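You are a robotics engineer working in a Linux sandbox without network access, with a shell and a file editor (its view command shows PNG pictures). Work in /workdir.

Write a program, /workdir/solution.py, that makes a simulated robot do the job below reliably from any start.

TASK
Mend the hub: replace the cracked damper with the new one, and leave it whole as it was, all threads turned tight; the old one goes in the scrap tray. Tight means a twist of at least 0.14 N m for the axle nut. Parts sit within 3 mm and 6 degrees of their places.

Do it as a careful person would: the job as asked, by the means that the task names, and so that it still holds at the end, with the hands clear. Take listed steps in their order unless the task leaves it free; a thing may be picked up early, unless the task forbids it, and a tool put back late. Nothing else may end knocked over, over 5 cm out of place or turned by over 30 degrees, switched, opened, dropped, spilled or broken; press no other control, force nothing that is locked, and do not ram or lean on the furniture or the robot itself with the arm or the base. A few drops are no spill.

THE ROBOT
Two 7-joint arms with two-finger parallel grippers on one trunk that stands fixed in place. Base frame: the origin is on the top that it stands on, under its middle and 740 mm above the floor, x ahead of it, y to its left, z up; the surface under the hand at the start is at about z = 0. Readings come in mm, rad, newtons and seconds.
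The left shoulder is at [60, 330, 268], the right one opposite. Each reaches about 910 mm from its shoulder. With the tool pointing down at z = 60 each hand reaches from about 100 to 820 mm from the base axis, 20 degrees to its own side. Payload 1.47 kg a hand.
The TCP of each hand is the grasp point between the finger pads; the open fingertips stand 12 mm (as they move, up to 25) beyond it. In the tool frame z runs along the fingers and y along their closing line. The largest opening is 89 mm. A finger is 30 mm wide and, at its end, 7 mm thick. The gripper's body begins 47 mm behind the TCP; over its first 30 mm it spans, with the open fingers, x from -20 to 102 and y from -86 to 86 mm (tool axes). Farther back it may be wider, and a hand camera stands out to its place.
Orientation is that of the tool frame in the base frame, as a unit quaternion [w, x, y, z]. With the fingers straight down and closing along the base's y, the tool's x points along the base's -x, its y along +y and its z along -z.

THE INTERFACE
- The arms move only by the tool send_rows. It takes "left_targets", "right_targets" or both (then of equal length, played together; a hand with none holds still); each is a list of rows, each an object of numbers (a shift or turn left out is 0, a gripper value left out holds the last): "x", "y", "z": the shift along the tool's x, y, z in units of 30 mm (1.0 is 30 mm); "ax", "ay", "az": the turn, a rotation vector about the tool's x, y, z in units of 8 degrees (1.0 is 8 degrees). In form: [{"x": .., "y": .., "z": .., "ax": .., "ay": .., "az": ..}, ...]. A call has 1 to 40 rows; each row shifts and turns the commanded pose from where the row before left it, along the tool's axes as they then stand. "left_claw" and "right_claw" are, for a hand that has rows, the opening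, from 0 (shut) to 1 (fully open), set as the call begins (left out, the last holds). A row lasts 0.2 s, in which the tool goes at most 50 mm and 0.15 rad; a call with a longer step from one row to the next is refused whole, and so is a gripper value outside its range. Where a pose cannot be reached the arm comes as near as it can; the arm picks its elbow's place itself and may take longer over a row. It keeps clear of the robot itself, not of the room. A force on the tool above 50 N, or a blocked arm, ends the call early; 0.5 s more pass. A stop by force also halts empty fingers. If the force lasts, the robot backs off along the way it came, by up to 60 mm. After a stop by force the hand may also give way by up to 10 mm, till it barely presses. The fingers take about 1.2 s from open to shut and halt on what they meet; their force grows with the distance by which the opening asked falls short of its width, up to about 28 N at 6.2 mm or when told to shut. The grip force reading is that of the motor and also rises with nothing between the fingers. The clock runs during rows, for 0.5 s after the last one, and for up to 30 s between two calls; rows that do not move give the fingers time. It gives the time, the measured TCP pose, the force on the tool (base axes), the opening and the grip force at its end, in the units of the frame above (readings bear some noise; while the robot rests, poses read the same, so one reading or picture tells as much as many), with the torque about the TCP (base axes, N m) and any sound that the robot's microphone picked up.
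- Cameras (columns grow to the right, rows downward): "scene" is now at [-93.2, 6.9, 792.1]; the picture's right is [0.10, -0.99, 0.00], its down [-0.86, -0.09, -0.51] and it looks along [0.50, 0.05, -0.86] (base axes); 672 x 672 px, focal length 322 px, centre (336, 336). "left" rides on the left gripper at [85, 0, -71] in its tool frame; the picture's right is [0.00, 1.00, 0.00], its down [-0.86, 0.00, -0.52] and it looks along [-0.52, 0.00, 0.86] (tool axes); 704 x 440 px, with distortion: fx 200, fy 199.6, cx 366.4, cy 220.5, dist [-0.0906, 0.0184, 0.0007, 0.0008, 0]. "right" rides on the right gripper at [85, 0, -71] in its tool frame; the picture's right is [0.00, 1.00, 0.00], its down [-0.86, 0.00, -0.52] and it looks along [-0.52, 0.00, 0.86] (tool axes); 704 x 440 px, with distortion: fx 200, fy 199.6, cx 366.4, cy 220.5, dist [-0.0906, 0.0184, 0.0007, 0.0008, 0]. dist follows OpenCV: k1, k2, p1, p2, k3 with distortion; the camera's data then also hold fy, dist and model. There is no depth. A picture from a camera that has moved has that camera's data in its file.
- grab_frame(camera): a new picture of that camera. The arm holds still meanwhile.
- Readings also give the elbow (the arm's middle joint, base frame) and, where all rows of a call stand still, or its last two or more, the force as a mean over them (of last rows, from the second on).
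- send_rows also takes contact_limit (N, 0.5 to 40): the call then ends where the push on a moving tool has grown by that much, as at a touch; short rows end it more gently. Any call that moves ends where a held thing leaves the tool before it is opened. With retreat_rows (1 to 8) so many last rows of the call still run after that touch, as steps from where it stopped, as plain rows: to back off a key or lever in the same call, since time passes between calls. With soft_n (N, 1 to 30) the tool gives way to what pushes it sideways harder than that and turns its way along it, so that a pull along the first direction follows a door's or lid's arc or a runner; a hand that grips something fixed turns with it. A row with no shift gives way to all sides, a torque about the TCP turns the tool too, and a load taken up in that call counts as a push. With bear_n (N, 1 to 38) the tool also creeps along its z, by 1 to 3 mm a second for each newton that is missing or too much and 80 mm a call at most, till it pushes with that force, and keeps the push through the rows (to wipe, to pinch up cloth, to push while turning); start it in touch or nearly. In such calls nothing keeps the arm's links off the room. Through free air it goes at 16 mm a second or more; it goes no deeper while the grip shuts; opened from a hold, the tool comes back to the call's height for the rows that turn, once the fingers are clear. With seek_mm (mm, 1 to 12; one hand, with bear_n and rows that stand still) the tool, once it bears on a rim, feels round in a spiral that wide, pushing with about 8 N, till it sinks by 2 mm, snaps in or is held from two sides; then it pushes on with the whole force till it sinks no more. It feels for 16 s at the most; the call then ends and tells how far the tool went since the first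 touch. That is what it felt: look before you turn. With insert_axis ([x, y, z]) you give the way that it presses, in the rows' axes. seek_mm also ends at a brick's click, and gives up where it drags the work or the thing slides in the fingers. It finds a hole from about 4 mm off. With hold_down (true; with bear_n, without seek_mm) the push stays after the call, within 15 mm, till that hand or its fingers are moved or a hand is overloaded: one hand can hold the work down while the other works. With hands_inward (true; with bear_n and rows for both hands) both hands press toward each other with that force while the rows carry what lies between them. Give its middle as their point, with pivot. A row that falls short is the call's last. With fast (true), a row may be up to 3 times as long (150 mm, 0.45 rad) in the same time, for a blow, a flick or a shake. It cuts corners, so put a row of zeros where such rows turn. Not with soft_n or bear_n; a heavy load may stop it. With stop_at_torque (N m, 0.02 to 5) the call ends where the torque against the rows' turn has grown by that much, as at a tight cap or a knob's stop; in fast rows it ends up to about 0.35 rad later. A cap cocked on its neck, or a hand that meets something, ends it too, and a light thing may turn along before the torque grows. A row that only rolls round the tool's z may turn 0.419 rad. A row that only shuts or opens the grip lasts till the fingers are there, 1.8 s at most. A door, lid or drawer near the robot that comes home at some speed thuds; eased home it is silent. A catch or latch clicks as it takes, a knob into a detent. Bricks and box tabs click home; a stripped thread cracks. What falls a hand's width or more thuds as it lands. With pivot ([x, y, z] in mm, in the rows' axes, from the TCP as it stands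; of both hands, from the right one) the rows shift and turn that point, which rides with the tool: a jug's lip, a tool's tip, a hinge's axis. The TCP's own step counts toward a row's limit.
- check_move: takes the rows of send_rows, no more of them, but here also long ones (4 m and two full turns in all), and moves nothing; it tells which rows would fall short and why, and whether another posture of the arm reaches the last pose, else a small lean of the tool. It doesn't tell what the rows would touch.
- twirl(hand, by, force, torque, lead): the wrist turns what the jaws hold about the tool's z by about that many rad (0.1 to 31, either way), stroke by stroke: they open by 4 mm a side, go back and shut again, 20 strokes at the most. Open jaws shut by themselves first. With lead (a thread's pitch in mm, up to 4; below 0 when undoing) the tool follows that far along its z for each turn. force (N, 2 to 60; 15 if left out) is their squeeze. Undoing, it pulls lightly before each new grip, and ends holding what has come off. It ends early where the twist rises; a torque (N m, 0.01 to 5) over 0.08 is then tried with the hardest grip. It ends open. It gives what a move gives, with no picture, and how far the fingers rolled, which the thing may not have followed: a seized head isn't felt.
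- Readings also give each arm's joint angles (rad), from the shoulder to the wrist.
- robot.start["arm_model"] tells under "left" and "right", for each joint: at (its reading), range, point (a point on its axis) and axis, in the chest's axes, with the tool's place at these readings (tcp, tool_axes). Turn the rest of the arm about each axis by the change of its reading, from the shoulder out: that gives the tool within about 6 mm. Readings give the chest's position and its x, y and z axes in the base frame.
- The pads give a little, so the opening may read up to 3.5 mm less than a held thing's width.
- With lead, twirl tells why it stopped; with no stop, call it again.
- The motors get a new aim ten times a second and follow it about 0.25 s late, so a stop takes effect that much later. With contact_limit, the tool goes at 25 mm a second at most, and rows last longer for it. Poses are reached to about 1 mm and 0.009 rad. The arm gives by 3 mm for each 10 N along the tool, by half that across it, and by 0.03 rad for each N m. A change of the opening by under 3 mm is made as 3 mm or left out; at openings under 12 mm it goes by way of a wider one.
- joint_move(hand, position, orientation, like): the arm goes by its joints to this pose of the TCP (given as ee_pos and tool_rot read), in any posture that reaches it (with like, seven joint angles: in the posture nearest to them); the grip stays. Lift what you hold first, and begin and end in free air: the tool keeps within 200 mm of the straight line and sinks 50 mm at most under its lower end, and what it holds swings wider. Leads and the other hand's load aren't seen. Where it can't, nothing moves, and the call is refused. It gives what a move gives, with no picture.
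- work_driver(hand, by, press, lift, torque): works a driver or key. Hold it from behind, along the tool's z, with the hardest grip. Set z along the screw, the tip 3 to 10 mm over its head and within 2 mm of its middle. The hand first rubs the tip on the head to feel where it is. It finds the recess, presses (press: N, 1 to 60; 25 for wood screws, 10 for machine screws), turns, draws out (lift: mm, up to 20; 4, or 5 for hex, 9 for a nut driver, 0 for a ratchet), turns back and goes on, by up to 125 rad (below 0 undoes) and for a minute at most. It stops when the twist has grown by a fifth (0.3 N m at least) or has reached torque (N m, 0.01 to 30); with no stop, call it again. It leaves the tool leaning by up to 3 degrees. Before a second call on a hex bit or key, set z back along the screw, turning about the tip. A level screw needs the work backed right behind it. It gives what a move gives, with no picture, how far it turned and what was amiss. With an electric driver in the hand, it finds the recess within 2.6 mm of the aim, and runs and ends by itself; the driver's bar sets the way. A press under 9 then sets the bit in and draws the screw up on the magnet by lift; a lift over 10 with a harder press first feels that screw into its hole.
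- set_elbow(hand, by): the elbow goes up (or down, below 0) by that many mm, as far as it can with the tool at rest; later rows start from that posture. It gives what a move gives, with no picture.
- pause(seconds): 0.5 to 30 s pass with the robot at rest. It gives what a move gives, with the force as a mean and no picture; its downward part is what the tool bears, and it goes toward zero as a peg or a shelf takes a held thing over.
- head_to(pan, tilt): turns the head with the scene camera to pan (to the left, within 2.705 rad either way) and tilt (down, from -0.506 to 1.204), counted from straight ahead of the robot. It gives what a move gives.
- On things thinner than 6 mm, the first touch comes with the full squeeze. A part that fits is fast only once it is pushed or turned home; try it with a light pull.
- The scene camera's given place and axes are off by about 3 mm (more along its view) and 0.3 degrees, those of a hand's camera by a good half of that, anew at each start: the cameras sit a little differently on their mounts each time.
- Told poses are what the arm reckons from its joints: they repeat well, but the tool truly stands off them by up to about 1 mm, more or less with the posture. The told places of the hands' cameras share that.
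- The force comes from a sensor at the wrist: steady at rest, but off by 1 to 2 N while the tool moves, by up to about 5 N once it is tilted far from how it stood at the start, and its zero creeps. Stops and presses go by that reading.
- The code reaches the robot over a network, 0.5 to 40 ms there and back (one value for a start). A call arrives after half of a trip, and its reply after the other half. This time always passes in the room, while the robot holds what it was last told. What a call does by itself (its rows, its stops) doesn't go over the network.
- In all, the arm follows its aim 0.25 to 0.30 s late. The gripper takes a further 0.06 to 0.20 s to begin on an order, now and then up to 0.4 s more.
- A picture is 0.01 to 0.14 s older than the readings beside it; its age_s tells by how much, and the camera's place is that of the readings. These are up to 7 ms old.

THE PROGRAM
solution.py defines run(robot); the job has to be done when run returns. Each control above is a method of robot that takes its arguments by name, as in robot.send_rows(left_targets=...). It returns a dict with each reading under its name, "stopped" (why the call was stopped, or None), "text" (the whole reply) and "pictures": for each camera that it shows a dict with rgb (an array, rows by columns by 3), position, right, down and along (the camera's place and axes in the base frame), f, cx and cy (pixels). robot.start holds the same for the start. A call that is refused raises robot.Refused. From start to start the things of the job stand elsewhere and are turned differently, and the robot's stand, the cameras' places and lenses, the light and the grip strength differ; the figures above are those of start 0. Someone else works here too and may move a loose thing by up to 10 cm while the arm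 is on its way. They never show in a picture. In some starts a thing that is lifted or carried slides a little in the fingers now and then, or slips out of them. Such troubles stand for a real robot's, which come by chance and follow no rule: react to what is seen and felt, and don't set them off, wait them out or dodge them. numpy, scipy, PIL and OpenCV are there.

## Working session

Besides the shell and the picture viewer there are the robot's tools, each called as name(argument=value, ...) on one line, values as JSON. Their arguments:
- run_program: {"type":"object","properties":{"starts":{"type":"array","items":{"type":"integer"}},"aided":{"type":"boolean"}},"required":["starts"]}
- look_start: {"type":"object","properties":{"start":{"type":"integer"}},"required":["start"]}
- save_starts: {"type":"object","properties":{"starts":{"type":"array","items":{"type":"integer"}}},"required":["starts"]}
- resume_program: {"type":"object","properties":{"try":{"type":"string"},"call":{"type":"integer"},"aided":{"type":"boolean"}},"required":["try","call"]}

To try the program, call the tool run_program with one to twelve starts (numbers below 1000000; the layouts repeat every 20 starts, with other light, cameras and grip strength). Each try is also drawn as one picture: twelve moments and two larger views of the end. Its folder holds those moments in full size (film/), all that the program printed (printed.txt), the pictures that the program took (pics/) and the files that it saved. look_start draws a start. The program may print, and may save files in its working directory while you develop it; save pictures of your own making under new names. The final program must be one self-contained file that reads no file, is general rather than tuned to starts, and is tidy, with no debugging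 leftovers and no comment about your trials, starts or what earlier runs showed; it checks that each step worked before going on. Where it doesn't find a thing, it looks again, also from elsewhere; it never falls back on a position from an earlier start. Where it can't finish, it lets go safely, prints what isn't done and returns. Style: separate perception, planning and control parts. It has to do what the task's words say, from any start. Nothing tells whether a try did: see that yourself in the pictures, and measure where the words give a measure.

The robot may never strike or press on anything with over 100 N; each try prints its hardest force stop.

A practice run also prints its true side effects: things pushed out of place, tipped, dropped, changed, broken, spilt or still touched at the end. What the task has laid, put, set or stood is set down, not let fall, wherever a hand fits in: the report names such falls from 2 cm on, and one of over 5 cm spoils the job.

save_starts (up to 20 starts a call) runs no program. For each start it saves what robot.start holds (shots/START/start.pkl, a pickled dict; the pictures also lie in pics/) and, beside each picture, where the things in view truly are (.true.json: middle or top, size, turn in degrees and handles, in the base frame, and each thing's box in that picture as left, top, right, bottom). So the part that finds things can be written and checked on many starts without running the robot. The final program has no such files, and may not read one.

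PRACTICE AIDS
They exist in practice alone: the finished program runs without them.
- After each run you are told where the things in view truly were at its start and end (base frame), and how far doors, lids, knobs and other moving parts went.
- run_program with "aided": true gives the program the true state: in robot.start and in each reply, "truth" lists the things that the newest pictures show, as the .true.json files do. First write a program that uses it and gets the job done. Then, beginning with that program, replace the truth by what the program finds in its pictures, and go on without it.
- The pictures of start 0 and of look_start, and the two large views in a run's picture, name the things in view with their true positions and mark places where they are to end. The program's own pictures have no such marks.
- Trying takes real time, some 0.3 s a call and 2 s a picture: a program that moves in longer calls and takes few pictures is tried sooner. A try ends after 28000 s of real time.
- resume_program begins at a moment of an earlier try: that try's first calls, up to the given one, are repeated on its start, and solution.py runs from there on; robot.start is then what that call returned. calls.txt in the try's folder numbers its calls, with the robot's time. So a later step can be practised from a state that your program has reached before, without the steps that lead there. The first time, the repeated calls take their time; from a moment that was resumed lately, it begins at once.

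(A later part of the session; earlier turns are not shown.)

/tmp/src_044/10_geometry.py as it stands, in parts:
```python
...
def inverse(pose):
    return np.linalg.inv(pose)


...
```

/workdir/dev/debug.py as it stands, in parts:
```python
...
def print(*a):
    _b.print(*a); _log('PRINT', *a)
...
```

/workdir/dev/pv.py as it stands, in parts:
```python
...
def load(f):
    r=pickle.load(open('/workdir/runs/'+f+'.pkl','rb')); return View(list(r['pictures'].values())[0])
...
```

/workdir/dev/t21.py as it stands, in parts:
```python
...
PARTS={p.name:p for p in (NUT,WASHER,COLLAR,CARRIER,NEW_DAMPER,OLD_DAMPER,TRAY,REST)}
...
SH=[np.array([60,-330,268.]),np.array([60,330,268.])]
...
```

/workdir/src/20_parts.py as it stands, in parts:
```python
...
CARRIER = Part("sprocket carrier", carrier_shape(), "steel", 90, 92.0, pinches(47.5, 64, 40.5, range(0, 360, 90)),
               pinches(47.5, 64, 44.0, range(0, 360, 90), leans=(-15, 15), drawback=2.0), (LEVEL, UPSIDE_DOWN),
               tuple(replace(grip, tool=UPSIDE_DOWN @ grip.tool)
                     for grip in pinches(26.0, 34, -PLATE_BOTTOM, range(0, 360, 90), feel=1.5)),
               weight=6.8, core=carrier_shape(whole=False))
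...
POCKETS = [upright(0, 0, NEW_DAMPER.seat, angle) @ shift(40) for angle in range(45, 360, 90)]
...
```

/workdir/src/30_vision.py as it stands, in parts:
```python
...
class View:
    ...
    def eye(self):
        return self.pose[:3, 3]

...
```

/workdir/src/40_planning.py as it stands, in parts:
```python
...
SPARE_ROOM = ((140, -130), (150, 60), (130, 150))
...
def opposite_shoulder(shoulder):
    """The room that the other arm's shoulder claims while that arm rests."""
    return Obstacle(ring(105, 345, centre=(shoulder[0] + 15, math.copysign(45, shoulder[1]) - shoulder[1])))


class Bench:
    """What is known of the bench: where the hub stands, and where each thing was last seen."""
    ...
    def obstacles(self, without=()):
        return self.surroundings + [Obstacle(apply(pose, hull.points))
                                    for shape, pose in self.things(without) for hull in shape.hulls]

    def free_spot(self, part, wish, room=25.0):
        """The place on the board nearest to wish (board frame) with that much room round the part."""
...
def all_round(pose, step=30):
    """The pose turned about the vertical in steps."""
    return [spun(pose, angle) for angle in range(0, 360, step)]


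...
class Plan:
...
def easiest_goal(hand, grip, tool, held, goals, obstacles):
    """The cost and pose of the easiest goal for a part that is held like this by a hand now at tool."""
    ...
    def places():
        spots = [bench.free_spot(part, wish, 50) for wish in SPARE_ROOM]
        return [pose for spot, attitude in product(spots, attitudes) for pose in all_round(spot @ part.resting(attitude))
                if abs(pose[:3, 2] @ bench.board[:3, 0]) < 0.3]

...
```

```bash
cd /workdir && cat dev/debug.py && cat dev/flip.py && cat dev/build.sh && cat dev/ed.py && tail -40 runs/046_start16/log.txt && ls runs/046_start16 | head -60
```

```text
# ---------------- development logging (not part of the final file)
import pickle as _pickle, builtins as _b, time as _time, traceback as _tb
_LOG = open('log.txt', 'w'); _S = {'n': 0, 'link': None, 'truth': [], 'calls': 0}
_TN = {'axle nut': 'axle nut', 'washer': 'axle washer', 'collar': 'axle collar', 'sprocket carrier': 'sprocket carrier',
       'new damper': 'damper', 'cracked damper': 'cracked damper', 'scrap tray': 'scrap tray'}
def _log(*a):
    c = _S['link'].readings['clock'] if _S['link'] else 0
    _b.print(f'[{c:.0f}]', *a, file=_LOG); _LOG.flush()
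def print(*a):
    _b.print(*a); _log('PRINT', *a)
def _ps(p): return 'None' if p is None else f'({p[0,3]:.1f},{p[1,3]:.1f},{p[2,3]:.1f} h{heading(p):.1f} t{min(tilt(p),180-tilt(p)):.1f})'
def _truth(part, near):
    ts = [t for t in _S['truth'] if t['name'] == _TN.get(part.name) and 'centre' in t]
    if not ts: return ''
    t = min(ts, key=lambda t: np.linalg.norm(np.array(t['centre']) - near[:3, 3]))
    return f"TRUE {t['centre'][0]:.0f},{t['centre'][1]:.0f},{t['foot_top_z'][0]:.0f}/{t['centre'][2]:.0f} h{t['yaw']:.0f} t{t['tilt']}"
_call0 = Link.call
def _call(self, control, **a):
    _S['link'] = self; _S['calls'] += 1; r = _call0(self, control, **a); R = self.readings
    side = a.get('hand') or ('left' if 'left_targets' in a else 'right')
    extra = [l for l in R['text'].split('\n') if not l.startswith(('left_', 'right_', 'chest', 'head', 'clock', 'stopped in row', 'stops so far', 'left joints', 'right joints', 'truth'))]
    q = Rotation.from_quat(np.roll(R[side + '_tool_rot'], -1)).as_matrix(); p = shift(*R[side + '_ee_pos']); p[:3, :3] = q
    _log('   .', control[:5], side[0], len(a.get(side + '_targets', [])), {k: v for k, v in a.items() if 'targets' not in k and k != 'hand'} or '', _ps(p), 'F', R[side + '_contact_force'], 'Tz', R[side + '_torque'][2],
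         'w', R[side + '_gripper_width'], 'J', *[round(v, 1) for v in R[side + '_joint angles']], 'e', *np.round(R[side + '_elbow']).astype(int), ('STOP ' + r[:90]) if r else '', [e.replace('hand out of reach, approached as far as the arm can', '')[:100] for e in extra] or '')
    return r
Link.call = _call
def _look(self):
    r = self.link.robot.grab_frame(camera=self.side); pic = r['pictures'][self.side]; _S['n'] += 1; _S['calls'] += 1; _S['truth'] = r.get('truth', [])
    _pickle.dump(dict(picture=pic, bias=self.bias, mount=self.mount, cast=self.cast, width=self.width, tool=self.pose, truth=_S['truth'], side=self.side,
                      load=self.load and (self.load.part.name, self.load.pose)), open(f"v{_S['n']:03d}.pkl", 'wb'))
    _log('look', _S['n'], self.side, _ps(self.pose))
    return View(pic, self.bias, self.mount, [(hand_shape(self.width), self.pose)], self.cast)
Hand.look = _look
_find0 = find
def find(view, part, centre, half, screens=(), *a, **k):
    p = _find0(view, part, centre, half, screens, *a, **k)
    if not (_S.get('quiet') and p is None): _log('find', part.name, 'near', _ps(centre), half, '->', _ps(p), '' if p is None else f'm {match(view, part.shape, p, screens):.2f} tint {tint(view, part.shape, p, screens).round(2)}', _truth(part, centre if p is None else p))
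    return p
_conf0 = confirm
def confirm(view, part, seat, screens):
    p = _conf0(view, part, seat, screens)
    _log('confirm', part.name, 'near', _ps(seat), '->', _ps(p), f'm {match(view, part.shape, seat if p is None else p, screens):.2f} tint {tint(view, part.shape, seat if p is None else p, screens).round(2)}', _truth(part, seat))
    return p
_held0 = held_pose
def held_pose(view, part, tool, held, screens):
    p = _held0(view, part, tool, held, screens); q = None if p is None else tool @ p
    _log('held', part.name, 'exp', _ps(tool @ held), '->', _ps(q), '' if p is None else f'm {match(view, part.shape, q, screens):.2f}', _truth(part, tool @ held))
    return p
_hub0 = hub_pose
def hub_pose(view, hub, covered, screens):
    p = _hub0(view, hub, covered, screens)
    _log('hub', covered, _ps(p), '' if p is None else f'm {match(view, CARRIER.shape if covered else HUB, raised(p, 92 * covered), screens):.2f}',
         [(t['centre'][:2], t['yaw']) for t in _S['truth'] if t['name'] == 'wheel hub' and 'centre' in t])
    return p
_cal0 = calibrate
def calibrate(views, carrier, screens):
    m, p = _cal0(views, carrier, screens)
    _log('calib', m[:3, 3].round(2), np.degrees(cv2.Rodrigues(m[:3, :3])[0].ravel()).round(2), _ps(p), [round(match(v, CARRIER.shape, p, screens), 2) for v in views], _truth(CARRIER, p))
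    return m, p
_sus0 = suspects
def suspects(view, part, fields, screens):
    _S['quiet'] = True; t = _time.process_time(); r = _sus0(view, part, fields, screens); _S['quiet'] = False
    _pickle.dump(dict(part=part.name, fields=fields, view=_S['n'], bench=_bench(_S['job'].bench)), open(f"sus{_S['n']:03d}.pkl", 'wb'))
    _log('suspects', part.name, len(r), [_ps(p) for p in r[:1]], _truth(part, fields[0][0]), f'{_time.process_time() - t:.0f}s'); return r
_loc0 = locate
def locate(views, part, suspect, screens):
    t = _time.process_time(); p = _loc0(views, part, suspect, screens)
    _pickle.dump(dict(part=part.name, suspect=suspect, views=list(range(_S['n'] - len(views) + 1, _S['n'] + 1)), bench=_bench(_S['job'].bench), result=p), open(f"loc{_S['n']:03d}.pkl", 'wb'))
    _log('locate', part.name, 'lead', part.middle(suspect).round(), _ps(p), '' if p is None else f'mid {part.middle(p).round(1)} up {p[2, :3].round(2)} tilt {tilt(p):.0f} m {merit(views, part, p, screens):.2f}', _truth(part, suspect), f'{_time.process_time() - t:.0f}s'); return p
def _bench(b):
    return dict(hub=b.hub, places={p.name: q for p, q in b.places.items()}, full=[i for i, p in enumerate(POCKETS) if any(p is q for q in b.full_pockets)])
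_plan0 = plan_carry
def plan_carry(hands, grips, start, goals, obstacles):
    p = _plan0(hands, grips, start, goals, obstacles)
    _log('plan', _ps(start), None if p is None else (p.hand.side, _ps(start @ p.grip.tool), p.grip.width, round(p.cost, 2)))
    return p
_steps0 = Repair.steps
_PARTS = {p.name: p for p in (NUT, WASHER, COLLAR, CARRIER, NEW_DAMPER, OLD_DAMPER, TRAY, REST)}
def _save(job, k):
    b = job.bench
    if b is None: return
    ix = lambda q: [i for i, p in enumerate(POCKETS) if p is q][0]
    _pickle.dump(dict(step=k, board=b.board, hub=b.hub, places={p.name: q for p, q in b.places.items()}, missing={p.name: q for p, q in b.missing.items()},
                      fallen=[p.name for p in b.disturbed], full=[ix(q) for q in b.full_pockets], pocket=None if job.pocket is None else ix(job.pocket),
                      hands=[(h.bias, h.mount, h.aim, h.cast) for h in job.hands], model=job.hands[0].link.readings['arm_model']), open(f"state{_S['calls']:04d}.pkl", 'wb'))
    _log('saved state at call', _S['calls'], 'step', k)
def _load(job, d):
    b = job.bench = Bench(d['board'], [h.shoulder for h in job.hands]); b.hub = d['hub']
    b.places = {_PARTS[n]: q for n, q in d['places'].items()}; b.missing = {_PARTS[n]: q for n, q in d['missing'].items()}
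    b.disturbed = {_PARTS[n] for n in d['fallen']}; b.full_pockets = [POCKETS[i] for i in d['full']]; job.pocket = None if d['pocket'] is None else POCKETS[d['pocket']]
    for h, x in zip(job.hands, d['hands']): h.bias, h.mount, h.aim, h.cast = x
def _steps(self):
    _S['job'] = self; steps = _steps0(self); first = 0
    if _S.get('state'): _load(self, _S['state']); first = _S['state']['step']
    return [(n, (lambda n=n, f=f, k=k: (_S.update(step=k), _log('=====', n), _save(self, k), f()))) for k, (n, f) in enumerate(steps)][first:]
Repair.steps = _steps
_search0 = Worker.search
def _search(self, part):
    if part in self.bench.disturbed and not any(h.load for h in self.hands): _save(self, _S['step'])
    return _search0(self, part)
Worker.search = _search
_run0 = run
def run(robot):
    t = _time.time()
    if 'RESUME' in globals():
        _S['state'] = _pickle.load(open('/workdir/runs/%s/state%04d.pkl' % RESUME, 'rb')); _S['calls'] = RESUME[1]; robot.start['arm_model'] = _S['state']['model']
    try: _run0(robot)
    except BaseException:
        _log(_tb.format_exc()); raise
    finally: _log('real seconds', round(_time.time() - t))


# ---------------- practice only: let the carrier fall over the hub's edge
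import random as _random
_send0 = Hand.send
_FLIP = {'done': False}
def _send(self, rows, opening=None, **options):
    if self.load and self.load.part is CARRIER and not _FLIP['done'] and not options:
        if 'rng' not in _FLIP:
            _FLIP['rng'] = rng = _random.Random(repr(self.mount)); _FLIP['step'] = rng.choice([5, 5, 5, 9]); _FLIP['at'] = rng.uniform(*FLIP_AT)
        hub, p = _S['job'].bench.hub, self.aim
        for k, r in enumerate(rows if _S['step'] == _FLIP['step'] else []):
            q = p @ small_move([30 * r.get(n, 0) for n in 'xyz'] + [8 * r.get('a' + n, 0) for n in 'xyz'])
            if (apart(p, hub) - _FLIP['at']) * (apart(q, hub) - _FLIP['at']) < 0:
                _FLIP['done'] = True
                _send0(self, rows[:k + 1])
                load, self.load = self.load, None
                _log('FORCED DROP', load.part.name, _ps(self.pose @ load.pose), round(apart(self.pose, hub)))
                _send0(self, rows[k + 1:k + 3] or [{}], load.grip.opening); self.aim = self.pose
                raise Slip(load.part, self.pose @ load.pose)
            p = q
    return _send0(self, rows, opening, **options)
Hand.send = _send
FLIP_AT = (30, 100)
cd /workdir && cat src/*.py "$@" > solution.py && python3 -c "import ast;ast.parse(open('solution.py').read())" && wc -l solution.py
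import os; os.chdir('/workdir')
def sub(f, a, b, n=1):
    s=open(f).read(); assert s.count(a)>=1, (f,a); assert n!=1 or s.count(a)==1,(f,a,s.count(a)); open(f,'w').write(s.replace(a,b))
def between(f, a, b, new):
    s=open(f).read(); i=s.index(a); j=s.index(b,i) if b else len(s); open(f,'w').write(s[:i]+new+s[j:])
g,p,v,l,c,j,d=['src/10_geometry.py','src/20_parts.py','src/30_vision.py','src/40_planning.py','src/50_control.py','src/60_job.py','dev/debug.py']
[370]    . send_ r 16 {'right_claw': 1.0} (312.4,-431.9,143.0 h90.1 t0.2) F [-0.2, -0.4, -0.4] Tz 0.01 w 88.8 J 0.1 -0.7 -0.5 2.8 -0.4 1.0 -1.7 e -81 -367 528  
[370] look 31 right (312.5,-432.4,143.0 h90.1 t0.2)
[376]    . send_ r 30 {'right_claw': 1.0} (312.7,-431.9,142.9 h-150.3 t0.1) F [-0.1, -0.4, -0.4] Tz 0.0 w 88.8 J -0.7 -0.6 0.4 2.8 0.3 0.9 2.0 e -26 -226 533  
[376] look 32 right (312.8,-432.4,142.9 h-150.3 t0.1)
[376] locate sprocket carrier lead [ 313. -432.   37.] (313.9,-431.9,66.5 h3.0 t0.0) mid [ 313.9 -431.9   39. ] up [-0. -0. -1.] tilt 180 m 0.65 TRUE 314,-432,12/40 h93 t180 7s
[376] plan (313.9,-431.9,66.5 h3.0 t0.0) None
[376] plan (313.9,-431.9,66.5 h3.0 t0.0) ('right', '(313.9,-431.9,70.9 h3.0 t0.0)', 26.0, 0.21)
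[388]    . send_ r 21 {'right_claw': 0.38202247191011235} (313.9,-431.5,115.7 h3.2 t0.3) F [-0.1, -0.4, -0.2] Tz 0.0 w 34.0 J -0.2 -0.5 -0.2 2.9 -0.1 0.8 -0.3 e -43 -316 547  
[388] look 33 right (314.0,-432.0,115.7 h3.2 t0.3)
[388] find sprocket carrier near (313.9,-431.9,66.5 h3.0 t0.0) 30 -> (313.0,-431.8,65.6 h2.8 t0.0) m 0.65 tint [-0.01  0.01] TRUE 314,-432,12/40 h93 t180
[390]    . send_ r 1  (312.9,-431.5,107.3 h3.0 t0.3) F [-0.3, -0.6, -0.2] Tz 0.0 w 34.0 J -0.2 -0.5 -0.2 2.9 -0.1 0.8 -0.3 e -38 -318 549  
[390] look 34 right (313.0,-432.0,107.3 h3.0 t0.3)
[390] find sprocket carrier near (313.0,-431.8,65.6 h2.8 t0.0) 30 -> (313.0,-431.7,65.4 h2.7 t0.0) m 0.63 tint [-0.    0.02] TRUE 314,-432,12/40 h93 t180
[393]    . send_ r 8 {'contact_limit': 6} (313.5,-431.8,70.8 h3.0 t0.3) F [0.1, -1.2, 0.4] Tz 0.0 w 33.6 J -0.2 -0.4 -0.2 2.9 -0.1 0.6 -0.3 e -1 -327 559 STOP stopped in row 8 (right hand): the force on the tool changed by as much as was asked; the  
[394]    . send_ r 1 {'right_claw': 0.0} (313.0,-431.6,71.8 h3.0 t0.4) F [0.5, -2.3, 1.1] Tz -0.01 w 26.0 J -0.2 -0.4 -0.2 2.9 -0.1 0.6 -0.3 e -2 -327 559  
[395]    . send_ r 3  (312.1,-431.4,87.9 h3.0 t0.3) F [-0.2, -0.6, -7.4] Tz 0.01 w 26.0 J -0.2 -0.4 -0.2 2.9 -0.1 0.7 -0.3 e -20 -322 555  
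[401]    . send_ r 25  (370.6,-20.9,332.5 h-0.3 t89.8) F [0.1, 0.2, -6.8] Tz 0.03 w 26.0 J 0.4 -0.3 -0.2 2.6 1.7 1.3 -0.8 e 24 -358 562  
[405]    . send_ l 12 {'left_claw': 0.7191011235955056} (370.5,137.2,332.4 h-0.3 t89.6) F [0.9, 0.4, 0.9] Tz -0.14 w 64.0 J 0.4 -0.4 -0.5 2.6 1.3 1.6 -0.7 e 11 375 558  
[405] look 35 left (370.5,137.2,332.1 h-0.3 t89.6)
[408]    . send_ l 10 {'contact_limit': 6} (371.4,90.3,332.2 h-0.3 t89.9) F [1.1, 0.5, 0.9] Tz -0.16 w 64.0 J 0.4 -0.4 -0.4 2.7 1.5 1.4 -0.7 e 14 374 559  
[408] look 36 left (371.4,90.3,331.9 h-0.3 t89.9)
[410]    . send_ l 9 {'contact_limit': 6} (371.4,44.9,332.2 h-0.3 t89.9) F [1.1, 0.4, 1.0] Tz -0.16 w 64.0 J 0.5 -0.3 -0.3 2.6 1.6 1.4 -0.8 e 23 368 561  
[412]    . send_ l 1 {'left_claw': 0.0} (371.4,45.2,332.1 h-0.3 t89.9) F [1.1, 0.6, 1.0] Tz -0.15 w 47.2 J 0.5 -0.3 -0.3 2.6 1.6 1.4 -0.8 e 23 368 561  
[413]    . send_ r 1 {'right_claw': 0.38202247191011235} (370.5,-20.9,332.9 h-0.5 t89.8) F [-0.6, 0.4, -2.5] Tz 0.01 w 33.2 J 0.4 -0.3 -0.2 2.6 1.7 1.3 -0.8 e 25 -358 562  
[414]    . send_ r 3  (370.3,-66.4,332.5 h-0.2 t89.8) F [-0.2, 0.1, 0.0] Tz -0.01 w 33.6 J 0.4 -0.4 -0.3 2.7 1.6 1.4 -0.8 e 15 -363 560  
[417]    . send_ r 12  (310.0,-460.5,329.5 h0.2 t0.6) F [-0.3, -0.3, -0.3] Tz 0.0 w 33.6 J -0.2 -0.7 -0.2 2.3 -0.1 1.5 -0.3 e -87 -316 526  
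[417] PRINT Mishap: the sprocket carrier cannot be put down as it is held.
[417] PRINT Mishap: the sprocket carrier cannot be put down as it is held.
[417] PRINT Mishap: the sprocket carrier cannot be put down as it is held.
[417] PRINT Mishap: the sprocket carrier cannot be put down as it is held.
[417] PRINT Mishap: the sprocket carrier cannot be put down as it is held.
[417] PRINT Mishap: the sprocket carrier cannot be put down as it is held.
[417] PRINT Mishap: the sprocket carrier cannot be put down as it is held.
[417] PRINT Mishap: the sprocket carrier cannot be put down as it is held.
[417] PRINT Mishap: the sprocket carrier cannot be put down as it is held.
[417] PRINT Stopped: too many mishaps. Not done: take off the sprocket carrier; find the cracked damper; put the cracked damper in the tray; fit the new damper; refit the sprocket carrier; refit the collar; refit the washer; refit and tighten the axle nut; check that the cracked damper is still in the tray; take the hands away.
[417] PRINT Mishap: the sprocket carrier cannot be put down as it is held.
[417] PRINT Mishap: the sprocket carrier cannot be put down as it is held.
[417] PRINT Mishap: the sprocket carrier cannot be put down as it is held.
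[417] real seconds 642
calls.txt
film
film.png
loc032.pkl
log.txt
pics
printed.txt
solution.py
state0024.pkl
state0030.pkl
state0056.pkl
state0071.pkl
state0085.pkl
state0096.pkl
sus029.pkl
v001.pkl
v002.pkl
v003.pkl
v004.pkl
v005.pkl
v006.pkl
v007.pkl
v008.pkl
v009.pkl
v010.pkl
v011.pkl
v012.pkl
v013.pkl
v014.pkl
v015.pkl
v016.pkl
v017.pkl
v018.pkl
v019.pkl
v020.pkl
v021.pkl
v022.pkl
v023.pkl
v024.pkl
v025.pkl
v026.pkl
v027.pkl
v028.pkl
v029.pkl
v030.pkl
v031.pkl
v032.pkl
v033.pkl
v034.pkl
v035.pkl
v036.pkl
```

```bash
cd /workdir && diff -r /tmp/src_044 src; cat dev/t21.py | head -60
```

```text
diff -r /tmp/src_044/20_parts.py src/20_parts.py
3c3
< SPROCKET_TOP = 38.7
---
> SPROCKET_TOP, PLATE_BOTTOM = 38.7, 20.5
16,27c16,30
<     """The sprocket with its boss, or the round boss alone."""
<     top = SPROCKET_TOP
<     boss = np.vstack([ring(23.85, top, 64), ring(23.2, 53.0, 64)])
<     rings = [(ring(radius, 55.0, count), 1) for radius, count in ((18.3, 48), (10.9, 32), (6.3, 20))]
<     if not whole:
<         return Shape([boss], rings)
<     teeth = [(*polar(radius, 10 * tooth + angle), top) for tooth in range(36)
<              for angle, radius in ((-1.5, 69.4), (1.5, 69.4), (4.3, 76.0), (5.7, 76.0))]
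<     holes = [(ring(6.45, top, 12, polar(56.9, angle)), 1) for angle in range(0, 360, 45)]
<     bolts = [prism(6.2, top, top + 5.5, count=6, centre=polar(40.4, angle)) for angle in range(45, 360, 90)]
<     return Shape([boss, *bolts], [(np.array(teeth), 1), *holes, *rings],
<                  [prism(76.0, top - 5, top), prism(56.0, 0.0, top), prism(18.3, top, 55.0)], spacing=2.5)
---
>     """The sprocket with a boss and bolts on top, and a plate with a spigot and vanes beneath. Or only what is round of that."""
>     top, bottom, plate = SPROCKET_TOP, SPROCKET_TOP - 6, PLATE_BOTTOM
>     solids = [np.vstack([ring(23.85, top, 64), ring(23.2, 53.0, 64)]), prism(13.0, 14.0, plate)]
>     marks = [(ring(radius, 55.0, count), 1) for radius, count in ((18.3, 48), (10.9, 32), (6.3, 20))]
>     marks += [(ring(67.0, plate, 64), -1), (ring(6.5, 14.0, 20), -1)]
>     plain = [prism(76.0, bottom, top), prism(67.0, plate, top), prism(18.3, top, 55.0)]
>     if whole:
>         teeth = [polar(radius, 10 * tooth + angle) for tooth in range(36)
>                  for angle, radius in ((-1.5, 69.4), (1.5, 69.4), (4.3, 76.0), (5.7, 76.0))]
>         vane = np.vstack([block((31.3, 53.7), (-half, half), (z,)) for half, z in ((3.0, 0.0), (4.7, plate))])
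>         marks += [(np.array([(x, y, z) for x, y in teeth]), facing) for z, facing in ((top, 1), (bottom, -1))]
>         marks += [(ring(6.45, top, 12, polar(56.9, angle)), 1) for angle in range(0, 360, 45)]
>         solids += [prism(6.2, top, top + 5.5, count=6, centre=polar(40.4, angle)) for angle in range(45, 360, 90)]
>         solids += [apply(turn("z", angle), vane) for angle in range(0, 360, 90)]
>     return Shape(solids, marks, plain, spacing=2.5 if whole else 1.5)
100c103
< def pinches(width, opening, tips, directions, x=0.0, asides=(0,), drawback=0.0, feel=0.0):
---
> def pinches(width, opening, tips, directions, x=0.0, asides=(0,), leans=(0,), drawback=0.0, feel=0.0):
102,103c105,106
<     return tuple(Grip(hand_down(x, 0, tips + finger_reach(width), direction) @ shift(aside), width, opening,
<                       drawback + abs(aside) / 10, feel=feel) for direction in directions for aside in asides)
---
>     return tuple(Grip(hand_down(x, 0, tips, direction) @ turn("y", lean) @ shift(aside, 0, -finger_reach(width)), width, opening,
>                       drawback + abs(aside) / 10, feel=feel) for direction, aside, lean in product(directions, asides, leans))
128a132
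>     underside_grips: tuple = ()   # grips from which the other hand can take it over, to turn it upright
130a135
>     core: Shape = None            # its round features, if it is first sought by these alone
163c168
<         counts = [max(1, round(math.sin(math.radians(slope)) * self.period / 30)) for slope in slopes]
---
>         counts = [1 if self.core else max(1, round(math.sin(math.radians(slope)) * self.period / 30)) for slope in slopes]
184c189,192
<                weight=6.8)
---
>                pinches(47.5, 64, 44.0, range(0, 360, 90), leans=(-15, 15), drawback=2.0), (LEVEL, UPSIDE_DOWN),
>                tuple(replace(grip, tool=UPSIDE_DOWN @ grip.tool)
>                      for grip in pinches(26.0, 34, -PLATE_BOTTOM, range(0, 360, 90), feel=1.5)),
>                weight=6.8, core=carrier_shape(whole=False))
195d202
< BOSS = carrier_shape(whole=False)
diff -r /tmp/src_044/30_vision.py src/30_vision.py
229c229
<                 and not clashes(part, pose, things) and has_colour(view, part, pose, things)):
---
>                 and not edge_on(view, part, pose) and not clashes(part, pose, things) and has_colour(view, part, pose, things)):
233a234,239
> def edge_on(view, part, pose):
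>     """Whether a part that is sought by its circles is seen so aslant that straight lines would pass for them."""
>     sight = view.eye - part.middle(pose)
>     return part.core is not None and abs(sight @ pose[:3, 2]) < 0.3 * np.linalg.norm(sight)
> 
> 
254a261,262
>     if part.core:  # it is large enough to be told by its edges alone
>         return 0.15
282,286c290,294
< def looks(part, pose, step):
<     """A pose turned about the vertical in steps, through all the different looks that this gives the part."""
<     period = part.period if abs(pose[2, 2]) > 0.99 else 360
<     middle = shift(*part.middle(pose))
<     return [middle @ turn("z", angle) @ inverse(middle) @ pose for angle in np.arange(0, period, step)] if period else [pose]
---
> def looks(part, pose, arc):
>     """A pose turned about the vertical through all the looks that this gives the part. Each step moves its rim by about arc."""
>     period = 360 if abs(pose[2, 2]) < 0.99 else 0 if part.core else part.period
>     step, middle = 24 if part.core else min(24, math.degrees(arc / part.radius)), shift(*part.middle(pose))
>     return [middle @ turn("z", angle) @ inverse(middle) @ pose for angle in np.arange(0, period, step)] or [pose]
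290,291c298,299
<     """The shape to slide over a picture: of the carrier only its round boss."""
<     return BOSS if part is CARRIER else part.shape
---
>     """The shape to slide over a picture."""
>     return part.core or part.shape
296,299c304,307
<     if part is CARRIER:
<         boss = fit(views, BOSS, seed, screens, **options)
<         seed = max((boss @ turn("z", angle) for angle in np.arange(-45, 45, 1.5)),
<                    key=lambda pose: sum(match(view, CARRIER.shape, pose, screens) for view in views))
---
>     if part.core:
>         core = fit(views, part.core, seed, screens, **options)
>         seed = max((core @ turn("z", angle) for angle in np.arange(-part.period / 2, part.period / 2, 1.5)),
>                    key=lambda pose: sum(match(view, part.shape, pose, screens) for view in views))
305c313
<     found = guesses(view, sought(part), looks(part, centre, 90 if part is CARRIER else min(18, 230 / part.radius)), half)
---
>     found = guesses(view, sought(part), looks(part, centre, 3.9), half)
314c322
<              for score, pose in guesses(view, sought(part), looks(part, centre @ part.resting(attitude), coarse_step(part)), half, 16)
---
>              for score, pose in guesses(view, sought(part), looks(part, centre @ part.resting(attitude), 9.6), half, 16)
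322,325d329
< def coarse_step(part):
<     return 90 if part is CARRIER else min(24, 550 / part.radius)
< 
< 
337c341
<             poses = looks(part, shift(*middle - part.middle(attitude)) @ attitude, coarse_step(part))
---
>             poses = looks(part, shift(*middle - part.middle(attitude)) @ attitude, 9.6)
diff -r /tmp/src_044/40_planning.py src/40_planning.py
108,109c108,111
<         return [(below, 230, part.attitudes), (below, 110, part.leanings()), (raised(self.hub, BLOCK_TOP), 90, part.attitudes),
<                 (top, 60, part.leanings()), (self.seat(part), 45 if part.period == 360 else 10, [LEVEL])]
---
>         beside = ((raised(self.hub, BOARD_TOP), 120, part.leanings()) if part is CARRIER
>                   else (raised(self.hub, BLOCK_TOP), 90, part.attitudes))
>         return [(below, 230, part.attitudes), (below, 110, part.leanings()), beside, (top, 60, part.leanings()),
>                 (self.seat(part), 45 if part.period == 360 else 10, [LEVEL])]
201a204
>     handed_on: bool = False       # whether the other hand takes it over on the way
226,227c229,230
< def spare_places(bench, part, attitude):
<     """A function that lists poses in this attitude on free parts of the board.
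---
> def spare_places(bench, part, *attitudes):
>     """A function that lists poses in these attitudes on free parts of the board.
231,232c234,252
<     return lambda: [pose for wish in SPARE_ROOM for pose in all_round(bench.free_spot(part, wish, 50) @ part.resting(attitude))
<                     if abs(pose[:3, 2] @ bench.board[:3, 0]) < 0.3]
---
>     def places():
>         spots = [bench.free_spot(part, wish, 50) for wish in SPARE_ROOM]
>         return [pose for spot, attitude in product(spots, attitudes) for pose in all_round(spot @ part.resting(attitude))
>                 if abs(pose[:3, 2] @ bench.board[:3, 0]) < 0.3]
> 
>     return places
> 
> 
> def plan_turn_over(hands, bench, part):
>     """A plan in which one hand takes a part by its underside and the other sets it upright on a free place, or None."""
>     start = bench.places[part]
>     plan = plan_carry(hands, part.underside_grips, start, lambda: [start], bench.obstacles([part]))
>     return plan and replace(plan, goals=spare_places(bench, part, LEVEL), handed_on=True)
> 
> 
> def meeting_pose(hand):
>     """The pose, high up before the robot, in which a hand holds out a part sideways to the other hand."""
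>     outward = math.copysign(1.0, hand.shoulder[1])
>     return hand_down(hand.shoulder[0] + 310, 20 * outward, 330, 0) @ turn("x", -90 * outward)
diff -r /tmp/src_044/50_control.py src/50_control.py
129,130c129,130
<         error = step_between(goal, self.pose)
<         arrived = not stopped and np.abs(error).max() < 6
---
>         error, feeling = step_between(goal, self.pose), "contact_limit" in options
>         arrived = not stopped and (feeling or np.abs(error).max() < 6)
132c132
<         if stopped == OUT_OF_REACH or not (arrived or stopped and "contact_limit" in options):
---
>         if stopped == OUT_OF_REACH or not (arrived or feeling):
146,148c146,148
<     def raise_elbow(self):
<         """Brings an elbow that has swung outward back up, clear of the room."""
<         if abs(self.reading("elbow")[1]) > abs(self.shoulder[1]) + 120:
---
>     def raise_elbow(self, beyond=120):
>         """Brings an elbow that has swung so far outward back up, clear of the room."""
>         if abs(self.reading("elbow")[1]) > abs(self.shoulder[1]) + beyond:
diff -r /tmp/src_044/60_job.py src/60_job.py
181c181
<             self.put(plan.hand, plan.goals)
---
>             self.put(self.hand_on(plan.hand) if plan.handed_on else plan.hand, plan.goals)
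190c190
<                     or plan_relay(self.hands, bench, part))
---
>                     or plan_turn_over(self.hands, bench, part) or plan_relay(self.hands, bench, part))
248a249,271
>     def hand_on(self, giver):
>         """Holds a part out sideways, where the other hand takes it from the opposite end. Returns that hand."""
>         taker, load = next(hand for hand in self.hands if hand is not giver), giver.load
>         self.travel(giver, meeting_pose(giver))
>         part, pose = load.part, giver.pose @ load.pose
>         grip = max(part.grips, key=lambda grip: (pose @ grip.tool)[0, 0])
>         taker.raise_elbow(beyond=0)
>         self.fly(taker, backed(pose @ grip.tool, 2 * HOVER), grip.opening)
>         for distance in (HOVER, 0):
>             view = taker.look()
>             pose = best_of([view], part, [settle([view], part, pose, (), spread=(3,) * 6)], (), GOOD_MATCH)
>             if pose is None:
>                 raise Mishap(f"the {part.name} does not hang in the fingers as it was taken")
>             taker.move(backed(pose @ grip.tool, distance), pace=5, contact_limit=6)
>         taker.set_opening(0)
>         if abs(taker.width - grip.width) > 4:
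>             taker.let_go(grip.opening)
>             raise Mishap(f"the {taker.side} hand did not get hold of the {part.name}")
>         taker.load = Load(part, grip, inverse(taker.pose) @ pose)
>         giver.let_go(load.grip.opening)
>         giver.move(giver.rest_pose)
>         return taker
> 
270c293
<         """Lays what the hands hold on a free place, just as it hangs."""
---
>         """Lays what the hands hold on a free place, just as it hangs or in one of its attitudes."""
275c298
<                 self.put(hand, spare_places(self.bench, load.part, shift(*-hanging[:3, 3]) @ hanging))
---
>                 self.put(hand, spare_places(self.bench, load.part, shift(*-hanging[:3, 3]) @ hanging, *load.part.attitudes))
304c327
<         hand.move(raised(tool, -8), pace=3, contact_limit=load.part.weight + 4)
---
>         hand.move(raised(tool, -11), pace=3, contact_limit=load.part.weight + 4)
353a377
>                 ("find the new damper and the tray", partial(self.find_missing, NEW_DAMPER, TRAY)),
import os
os.environ['OMP_NUM_THREADS']=os.environ['OPENBLAS_NUM_THREADS']='1'
exec(open('/workdir/dev/pv.py').read()); cv2.setNumThreads(1)
PARTS={p.name:p for p in (NUT,WASHER,COLLAR,CARRIER,NEW_DAMPER,OLD_DAMPER,TRAY,REST)}
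TN={'axle nut':'axle nut','washer':'axle washer','collar':'axle collar','sprocket carrier':'sprocket carrier','new damper':'damper','cracked damper':'cracked damper'}
SH=[np.array([60,-330,268.]),np.array([60,330,268.])]
def bench(d):
    b=Bench(d['hub'],SH); b.places={PARTS[n]:q for n,q in d['places'].items()}; b.full_pockets=[POCKETS[i] for i in d['full']]; return b
def truth(vs,part,b):
    for v in vs:
        for t in v.truth:
            if t['name']==TN[part.name] and not (part is NEW_DAMPER and any(np.linalg.norm(NEW_DAMPER.middle(b.hub@q)-t['centre'])<4 for q in b.full_pockets)): return t
def job(f):
    d=pickle.load(open(f,'rb')); run=f.split('/')[-2]; part=PARTS[d['part']]; b=bench(d['bench']); t0=time.time()
    if 'fields' in d:
        v=rv(run,d['view']); t=truth([v],part,b)
        if t is None or (part is CARRIER and t['tilt']>90 and len(CARRIER.attitudes)==1): return None
        s=suspects(v,part,b.landings(part,d['fields'][0][0]),b.things())
        e=[np.linalg.norm((part.middle(p)-t['centre'])[:2]) for p in s]; ok=bool(e) and e[0]<25
        return ok,f"{run[2:3]}_{run[9:]} v{d['view']} {part.name[:9]} true {t['centre']} t{t['tilt']} far {np.linalg.norm(d['fields'][0][0][:2,3]-t['centre'][:2]):.0f} err {[round(x) for x in e[:5]]} m {[(round(merit([v.without(b.things())],part,p,b.things()),2),round(float(contrast(v,part,p)),2)) for p in s[:3]]}",time.time()-t0,part.name
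    vs=[rv(run,n) for n in d['views']]; t=truth(vs,part,b); p=locate(vs,part,d['suspect'],b.things())
    near=t is not None and np.linalg.norm((part.middle(d['suspect'])-t['centre'])[:2])<30
    if p is None: ok=not near; txt='None'
    else:
        e=np.linalg.norm(part.middle(p)-t['centre']) if t else 99; dt=abs(tilt(p)-t['tilt']) if t else 99
        if part in (WASHER,COLLAR) and t: dt=min(dt,abs(180-tilt(p)-t['tilt']))
        ok=e<3 and dt<6; txt=f"{part.middle(p).round()} t{tilt(p):.0f} e {e:.1f} m {merit(vs,part,p,b.things()):.2f}"
    return ok,f"{run[2:3]}_{run[9:]} v{d['views'][-1]} {part.name[:9]} true {t and t['centre']} t{t and t['tilt']} near {near} -> {txt}",time.time()-t0,part.name
if __name__=='__main__':
    from multiprocessing import Pool
    import collections
    fs=sorted(glob.glob('/workdir/runs/'+sys.argv[1])); seen=collections.Counter(); keep=[]
    for f in fs:
        k=(f.split('/')[-2],pickle.load(open(f,'rb'))['part']); seen[k]+=1
        if seen[k]<=int(sys.argv[2]): keep.append(f)
    with Pool(2) as P: R=[r for r in P.map(job,keep,1) if r]
    for ok,txt,dt,n in R:
        if not ok or len(sys.argv)>3: print('ok ' if ok else 'BAD',txt)
    print(sum(r[0] for r in R),'of',len(R),{n[:7]:round(np.mean([r[2] for r in R if r[3]==n]),1) for n in {r[3] for r in R}})
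```

```bash
cd /workdir && cat dev/t40.py && cat dev/pv.py && cat > dev/t60.py <<'EOF'
exec(open('/workdir/dev/t21.py').read().split("if __n"+"ame__")[0])
import types
def hands():
    return [types.SimpleNamespace(side=s, shoulder=sh, neighbour=opposite_shoulder(sh), setbacks=[]) for s, sh in zip(('right','left'), SH)]
def loadb(f):
    d=pickle.load(open(f,'rb'))
    b=Bench(d['board'],SH); b.hub=d['hub']; b.places={PARTS[n]:q for n,q in d['places'].items()}; b.missing={PARTS[n]:q for n,q in d['missing'].items()}
    b.full_pockets=[POCKETS[i] for i in d['full']]; return b
if __name__=='__main__':
  for s in (14,16,22,24,45):
    f=sorted(glob.glob(f'/workdir/runs/046_start{s}/state*.pkl'))[-1]; b=loadb(f)
    print(s, f[-13:], 'hub', b.hub[:2,3].round(), {p.name[:5]:(inverse(b.board)@q)[:2,3].round().tolist() for p,q in b.places.items()})
    for wish in SPARE_ROOM:
        spot=b.free_spot(CARRIER,wish,50)
        print('   ',wish,(inverse(b.board)@spot)[:2,3].round(), spot[:2,3].round(), [round(easiest_goal(h,CARRIER.grips[0],np.eye(4),inverse(CARRIER.grips[0].tool),all_round(spot),b.obstacles())[0],1) for h in hands()])
EOF
python3 dev/t60.py
```

```text
exec(open('/workdir/dev/t21.py').read().split("if __name__")[0])
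class H:
    def __init__(s,side,sh): s.side=side; s.shoulder=sh; s.neighbour=opposite_shoulder(sh); s.setbacks=[]
hands=[H('right',SH[0]),H('left',SH[1])]
for hx in (234,284):
  for hy in (-55,-105,-155,-205):
    b=Bench(shift(hx,hy),SH); out=[]
    b.places[TRAY]=b.hub@shift(88,330,12); b.places[NEW_DAMPER]=b.hub@upright(-80,150,12,-8)
    def go(part,goals):
        p=plan_carry(hands,part.grips,b.places[part],goals,b.obstacles([part]))
        out.append('None' if p is None else f'{p.hand.side[0]}{p.cost:.1f}')
        if p: return easiest_goal(p.hand,p.grip,b.places[part]@p.grip.tool,inverse(p.grip.tool),goals(),b.obstacles([part]))[1]
    for part in (NUT,WASHER,COLLAR,CARRIER):
        g=(lambda: all_round(raised(b.places[REST], REST.height))) if part is WASHER else (lambda: all_round(b.free_spot(part, PARKING[part]), 360 if part is CARRIER else 30))
        b.places[part]=go(part,g)
    out.append('|')
    for pk in POCKETS:
        b.full_pockets=[q for q in POCKETS if q is not pk]; b.places[OLD_DAMPER]=b.hub@pk
        go(OLD_DAMPER,lambda:[b.places[TRAY] @ upright(0, 0, TRAY_FLOOR, angle) @ OLD_DAMPER.resting(attitude) for attitude in OLD_DAMPER.attitudes for angle in range(0, 360, 90)])
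        del b.places[OLD_DAMPER]; go(NEW_DAMPER,lambda:[b.hub@pk])
    out.append('|')
    for part in (CARRIER,COLLAR,WASHER,NUT):
        b.places[part]=go(part,lambda: all_round(b.seat(part), 90 if part is CARRIER else 30))
    print(hx,hy,*out)
import pickle, json, sys, glob, time
for f in sorted(glob.glob('/workdir/src/*.py')): exec(open(f).read())
np.set_printoptions(precision=2,suppress=True,linewidth=180)
def load(f):
    r=pickle.load(open('/workdir/runs/'+f+'.pkl','rb')); return View(list(r['pictures'].values())[0])
def draw(view,items,size=50,zoom=6,dots=True):
    c=view.project(apply(items[0][1],items[0][0].corners.mean(0))).round().astype(int)
    M=np.array([[zoom,0,(size-c[0])*zoom],[0,zoom,(size-c[1])*zoom]],float)
    im=cv2.warpAffine(view.rgb,M,(2*size*zoom,2*size*zoom),flags=cv2.INTER_CUBIC)
    im=(255*np.clip(im/ max(60,np.percentile(im,99)),0,1)**0.75).astype(np.uint8)
    for it in items if dots else ():
        for p in view.outline(*it)[1]:
            cv2.circle(im,tuple(int(v) for v in np.round(M[:,:2]@p+M[:,2])),1,(255,0,255),-1)
    return im
def grid(ims,cols,out='/workdir/pics/m.png',size=None):
    size=size or ims[0].shape[0]
    ims=[cv2.resize(i,(size,size),interpolation=cv2.INTER_AREA) for i in ims]
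    ims+= [np.zeros_like(ims[0])]*(-len(ims)%cols)
    cv2.imwrite(out,np.vstack([np.hstack(ims[i:i+cols]) for i in range(0,len(ims),cols)])[:,:,::-1])
def ps(p): return f'({p[0,3]:.1f},{p[1,3]:.1f},{p[2,3]:.1f} h{heading(p):.1f} t{tilt(p):.1f})'
def rv(run,n):
    d=pickle.load(open(glob.glob(f'/workdir/runs/{run}')[0]+f'/v{n:03d}.pkl','rb'))
    v=View(d['picture'],d['bias'],d['mount'],[(hand_shape(d['width']),d['tool'])],d.get('cast',(0.07,0.06))); v.d=d; v.tool=d['tool']
    v.truth=[t for t in d['truth'] if 'centre' in t]; return v
def T(v,name,near=None):
    ts=[t for t in v.truth if t['name']==name]
    if not ts: return None
    t=ts[0] if near is None else min(ts,key=lambda t:np.linalg.norm(np.array(t['centre'])-near[:3,3]))
    return upright(t['centre'][0],t['centre'][1],t['foot_top_z'][0],t['yaw'])
14 state0114.pkl hub [ 284. -155.] {'washe': [49.0, -329.0], 'new d': [83.0, 184.0], 'scrap': [89.0, 331.0], 'axle ': [161.0, -43.0], 'colla': [159.0, 16.0]}
    (140, -130) [ 104. -204.] [ 388. -359.] [0.1, inf]
    (150, 60) [ 104. -204.] [ 388. -359.] [0.1, inf]
    (130, 150) [ 104. -204.] [ 388. -359.] [0.1, inf]
16 state0096.pkl hub [ 284. -206.] {'washe': [48.0, -330.0], 'new d': [60.0, 176.0], 'scrap': [89.0, 331.0], 'axle ': [159.0, -41.0], 'colla': [160.0, 17.0]}
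    (140, -130) [ 104. -204.] [ 388. -409.] [0.1, inf]
    (150, 60) [ 104. -204.] [ 388. -409.] [0.1, inf]
    (130, 150) [ 104. -204.] [ 388. -409.] [0.1, inf]
22 state0161.pkl hub [ 285. -205.] {'washe': [47.0, -331.0], 'scrap': [88.0, 332.0], 'axle ': [161.0, -42.0], 'colla': [160.0, 17.0], 'crack': [88.0, 333.0], 'new d': [-28.0, -29.0]}
    (140, -130) [ 104. -204.] [ 388. -409.] [0.1, inf]
    (150, 60) [ 104. -204.] [ 388. -409.] [0.1, inf]
    (130, 150) [ 104. -204.] [ 388. -409.] [0.1, inf]
24 state0096.pkl hub [ 234. -205.] {'washe': [48.0, -330.0], 'new d': [-65.0, 135.0], 'scrap': [88.0, 331.0], 'axle ': [160.0, -43.0], 'colla': [160.0, 17.0]}
    (140, -130) [ 104. -204.] [ 338. -409.] [0.1, inf]
    (150, 60) [ 104. -204.] [ 338. -409.] [0.1, inf]
    (130, 150) [ 104. -204.] [ 338. -409.] [0.1, inf]
45 state0095.pkl hub [ 283. -156.] {'washe': [49.0, -329.0], 'new d': [-18.0, 131.0], 'scrap': [88.0, 331.0], 'axle ': [160.0, -42.0], 'colla': [159.0, 16.0]}
    (140, -130) [ 104. -204.] [ 387. -359.] [0.1, inf]
    (150, 60) [ 104. -204.] [ 387. -359.] [0.1, inf]
    (130, 150) [ 104. -204.] [ 387. -359.] [0.1, inf]
```

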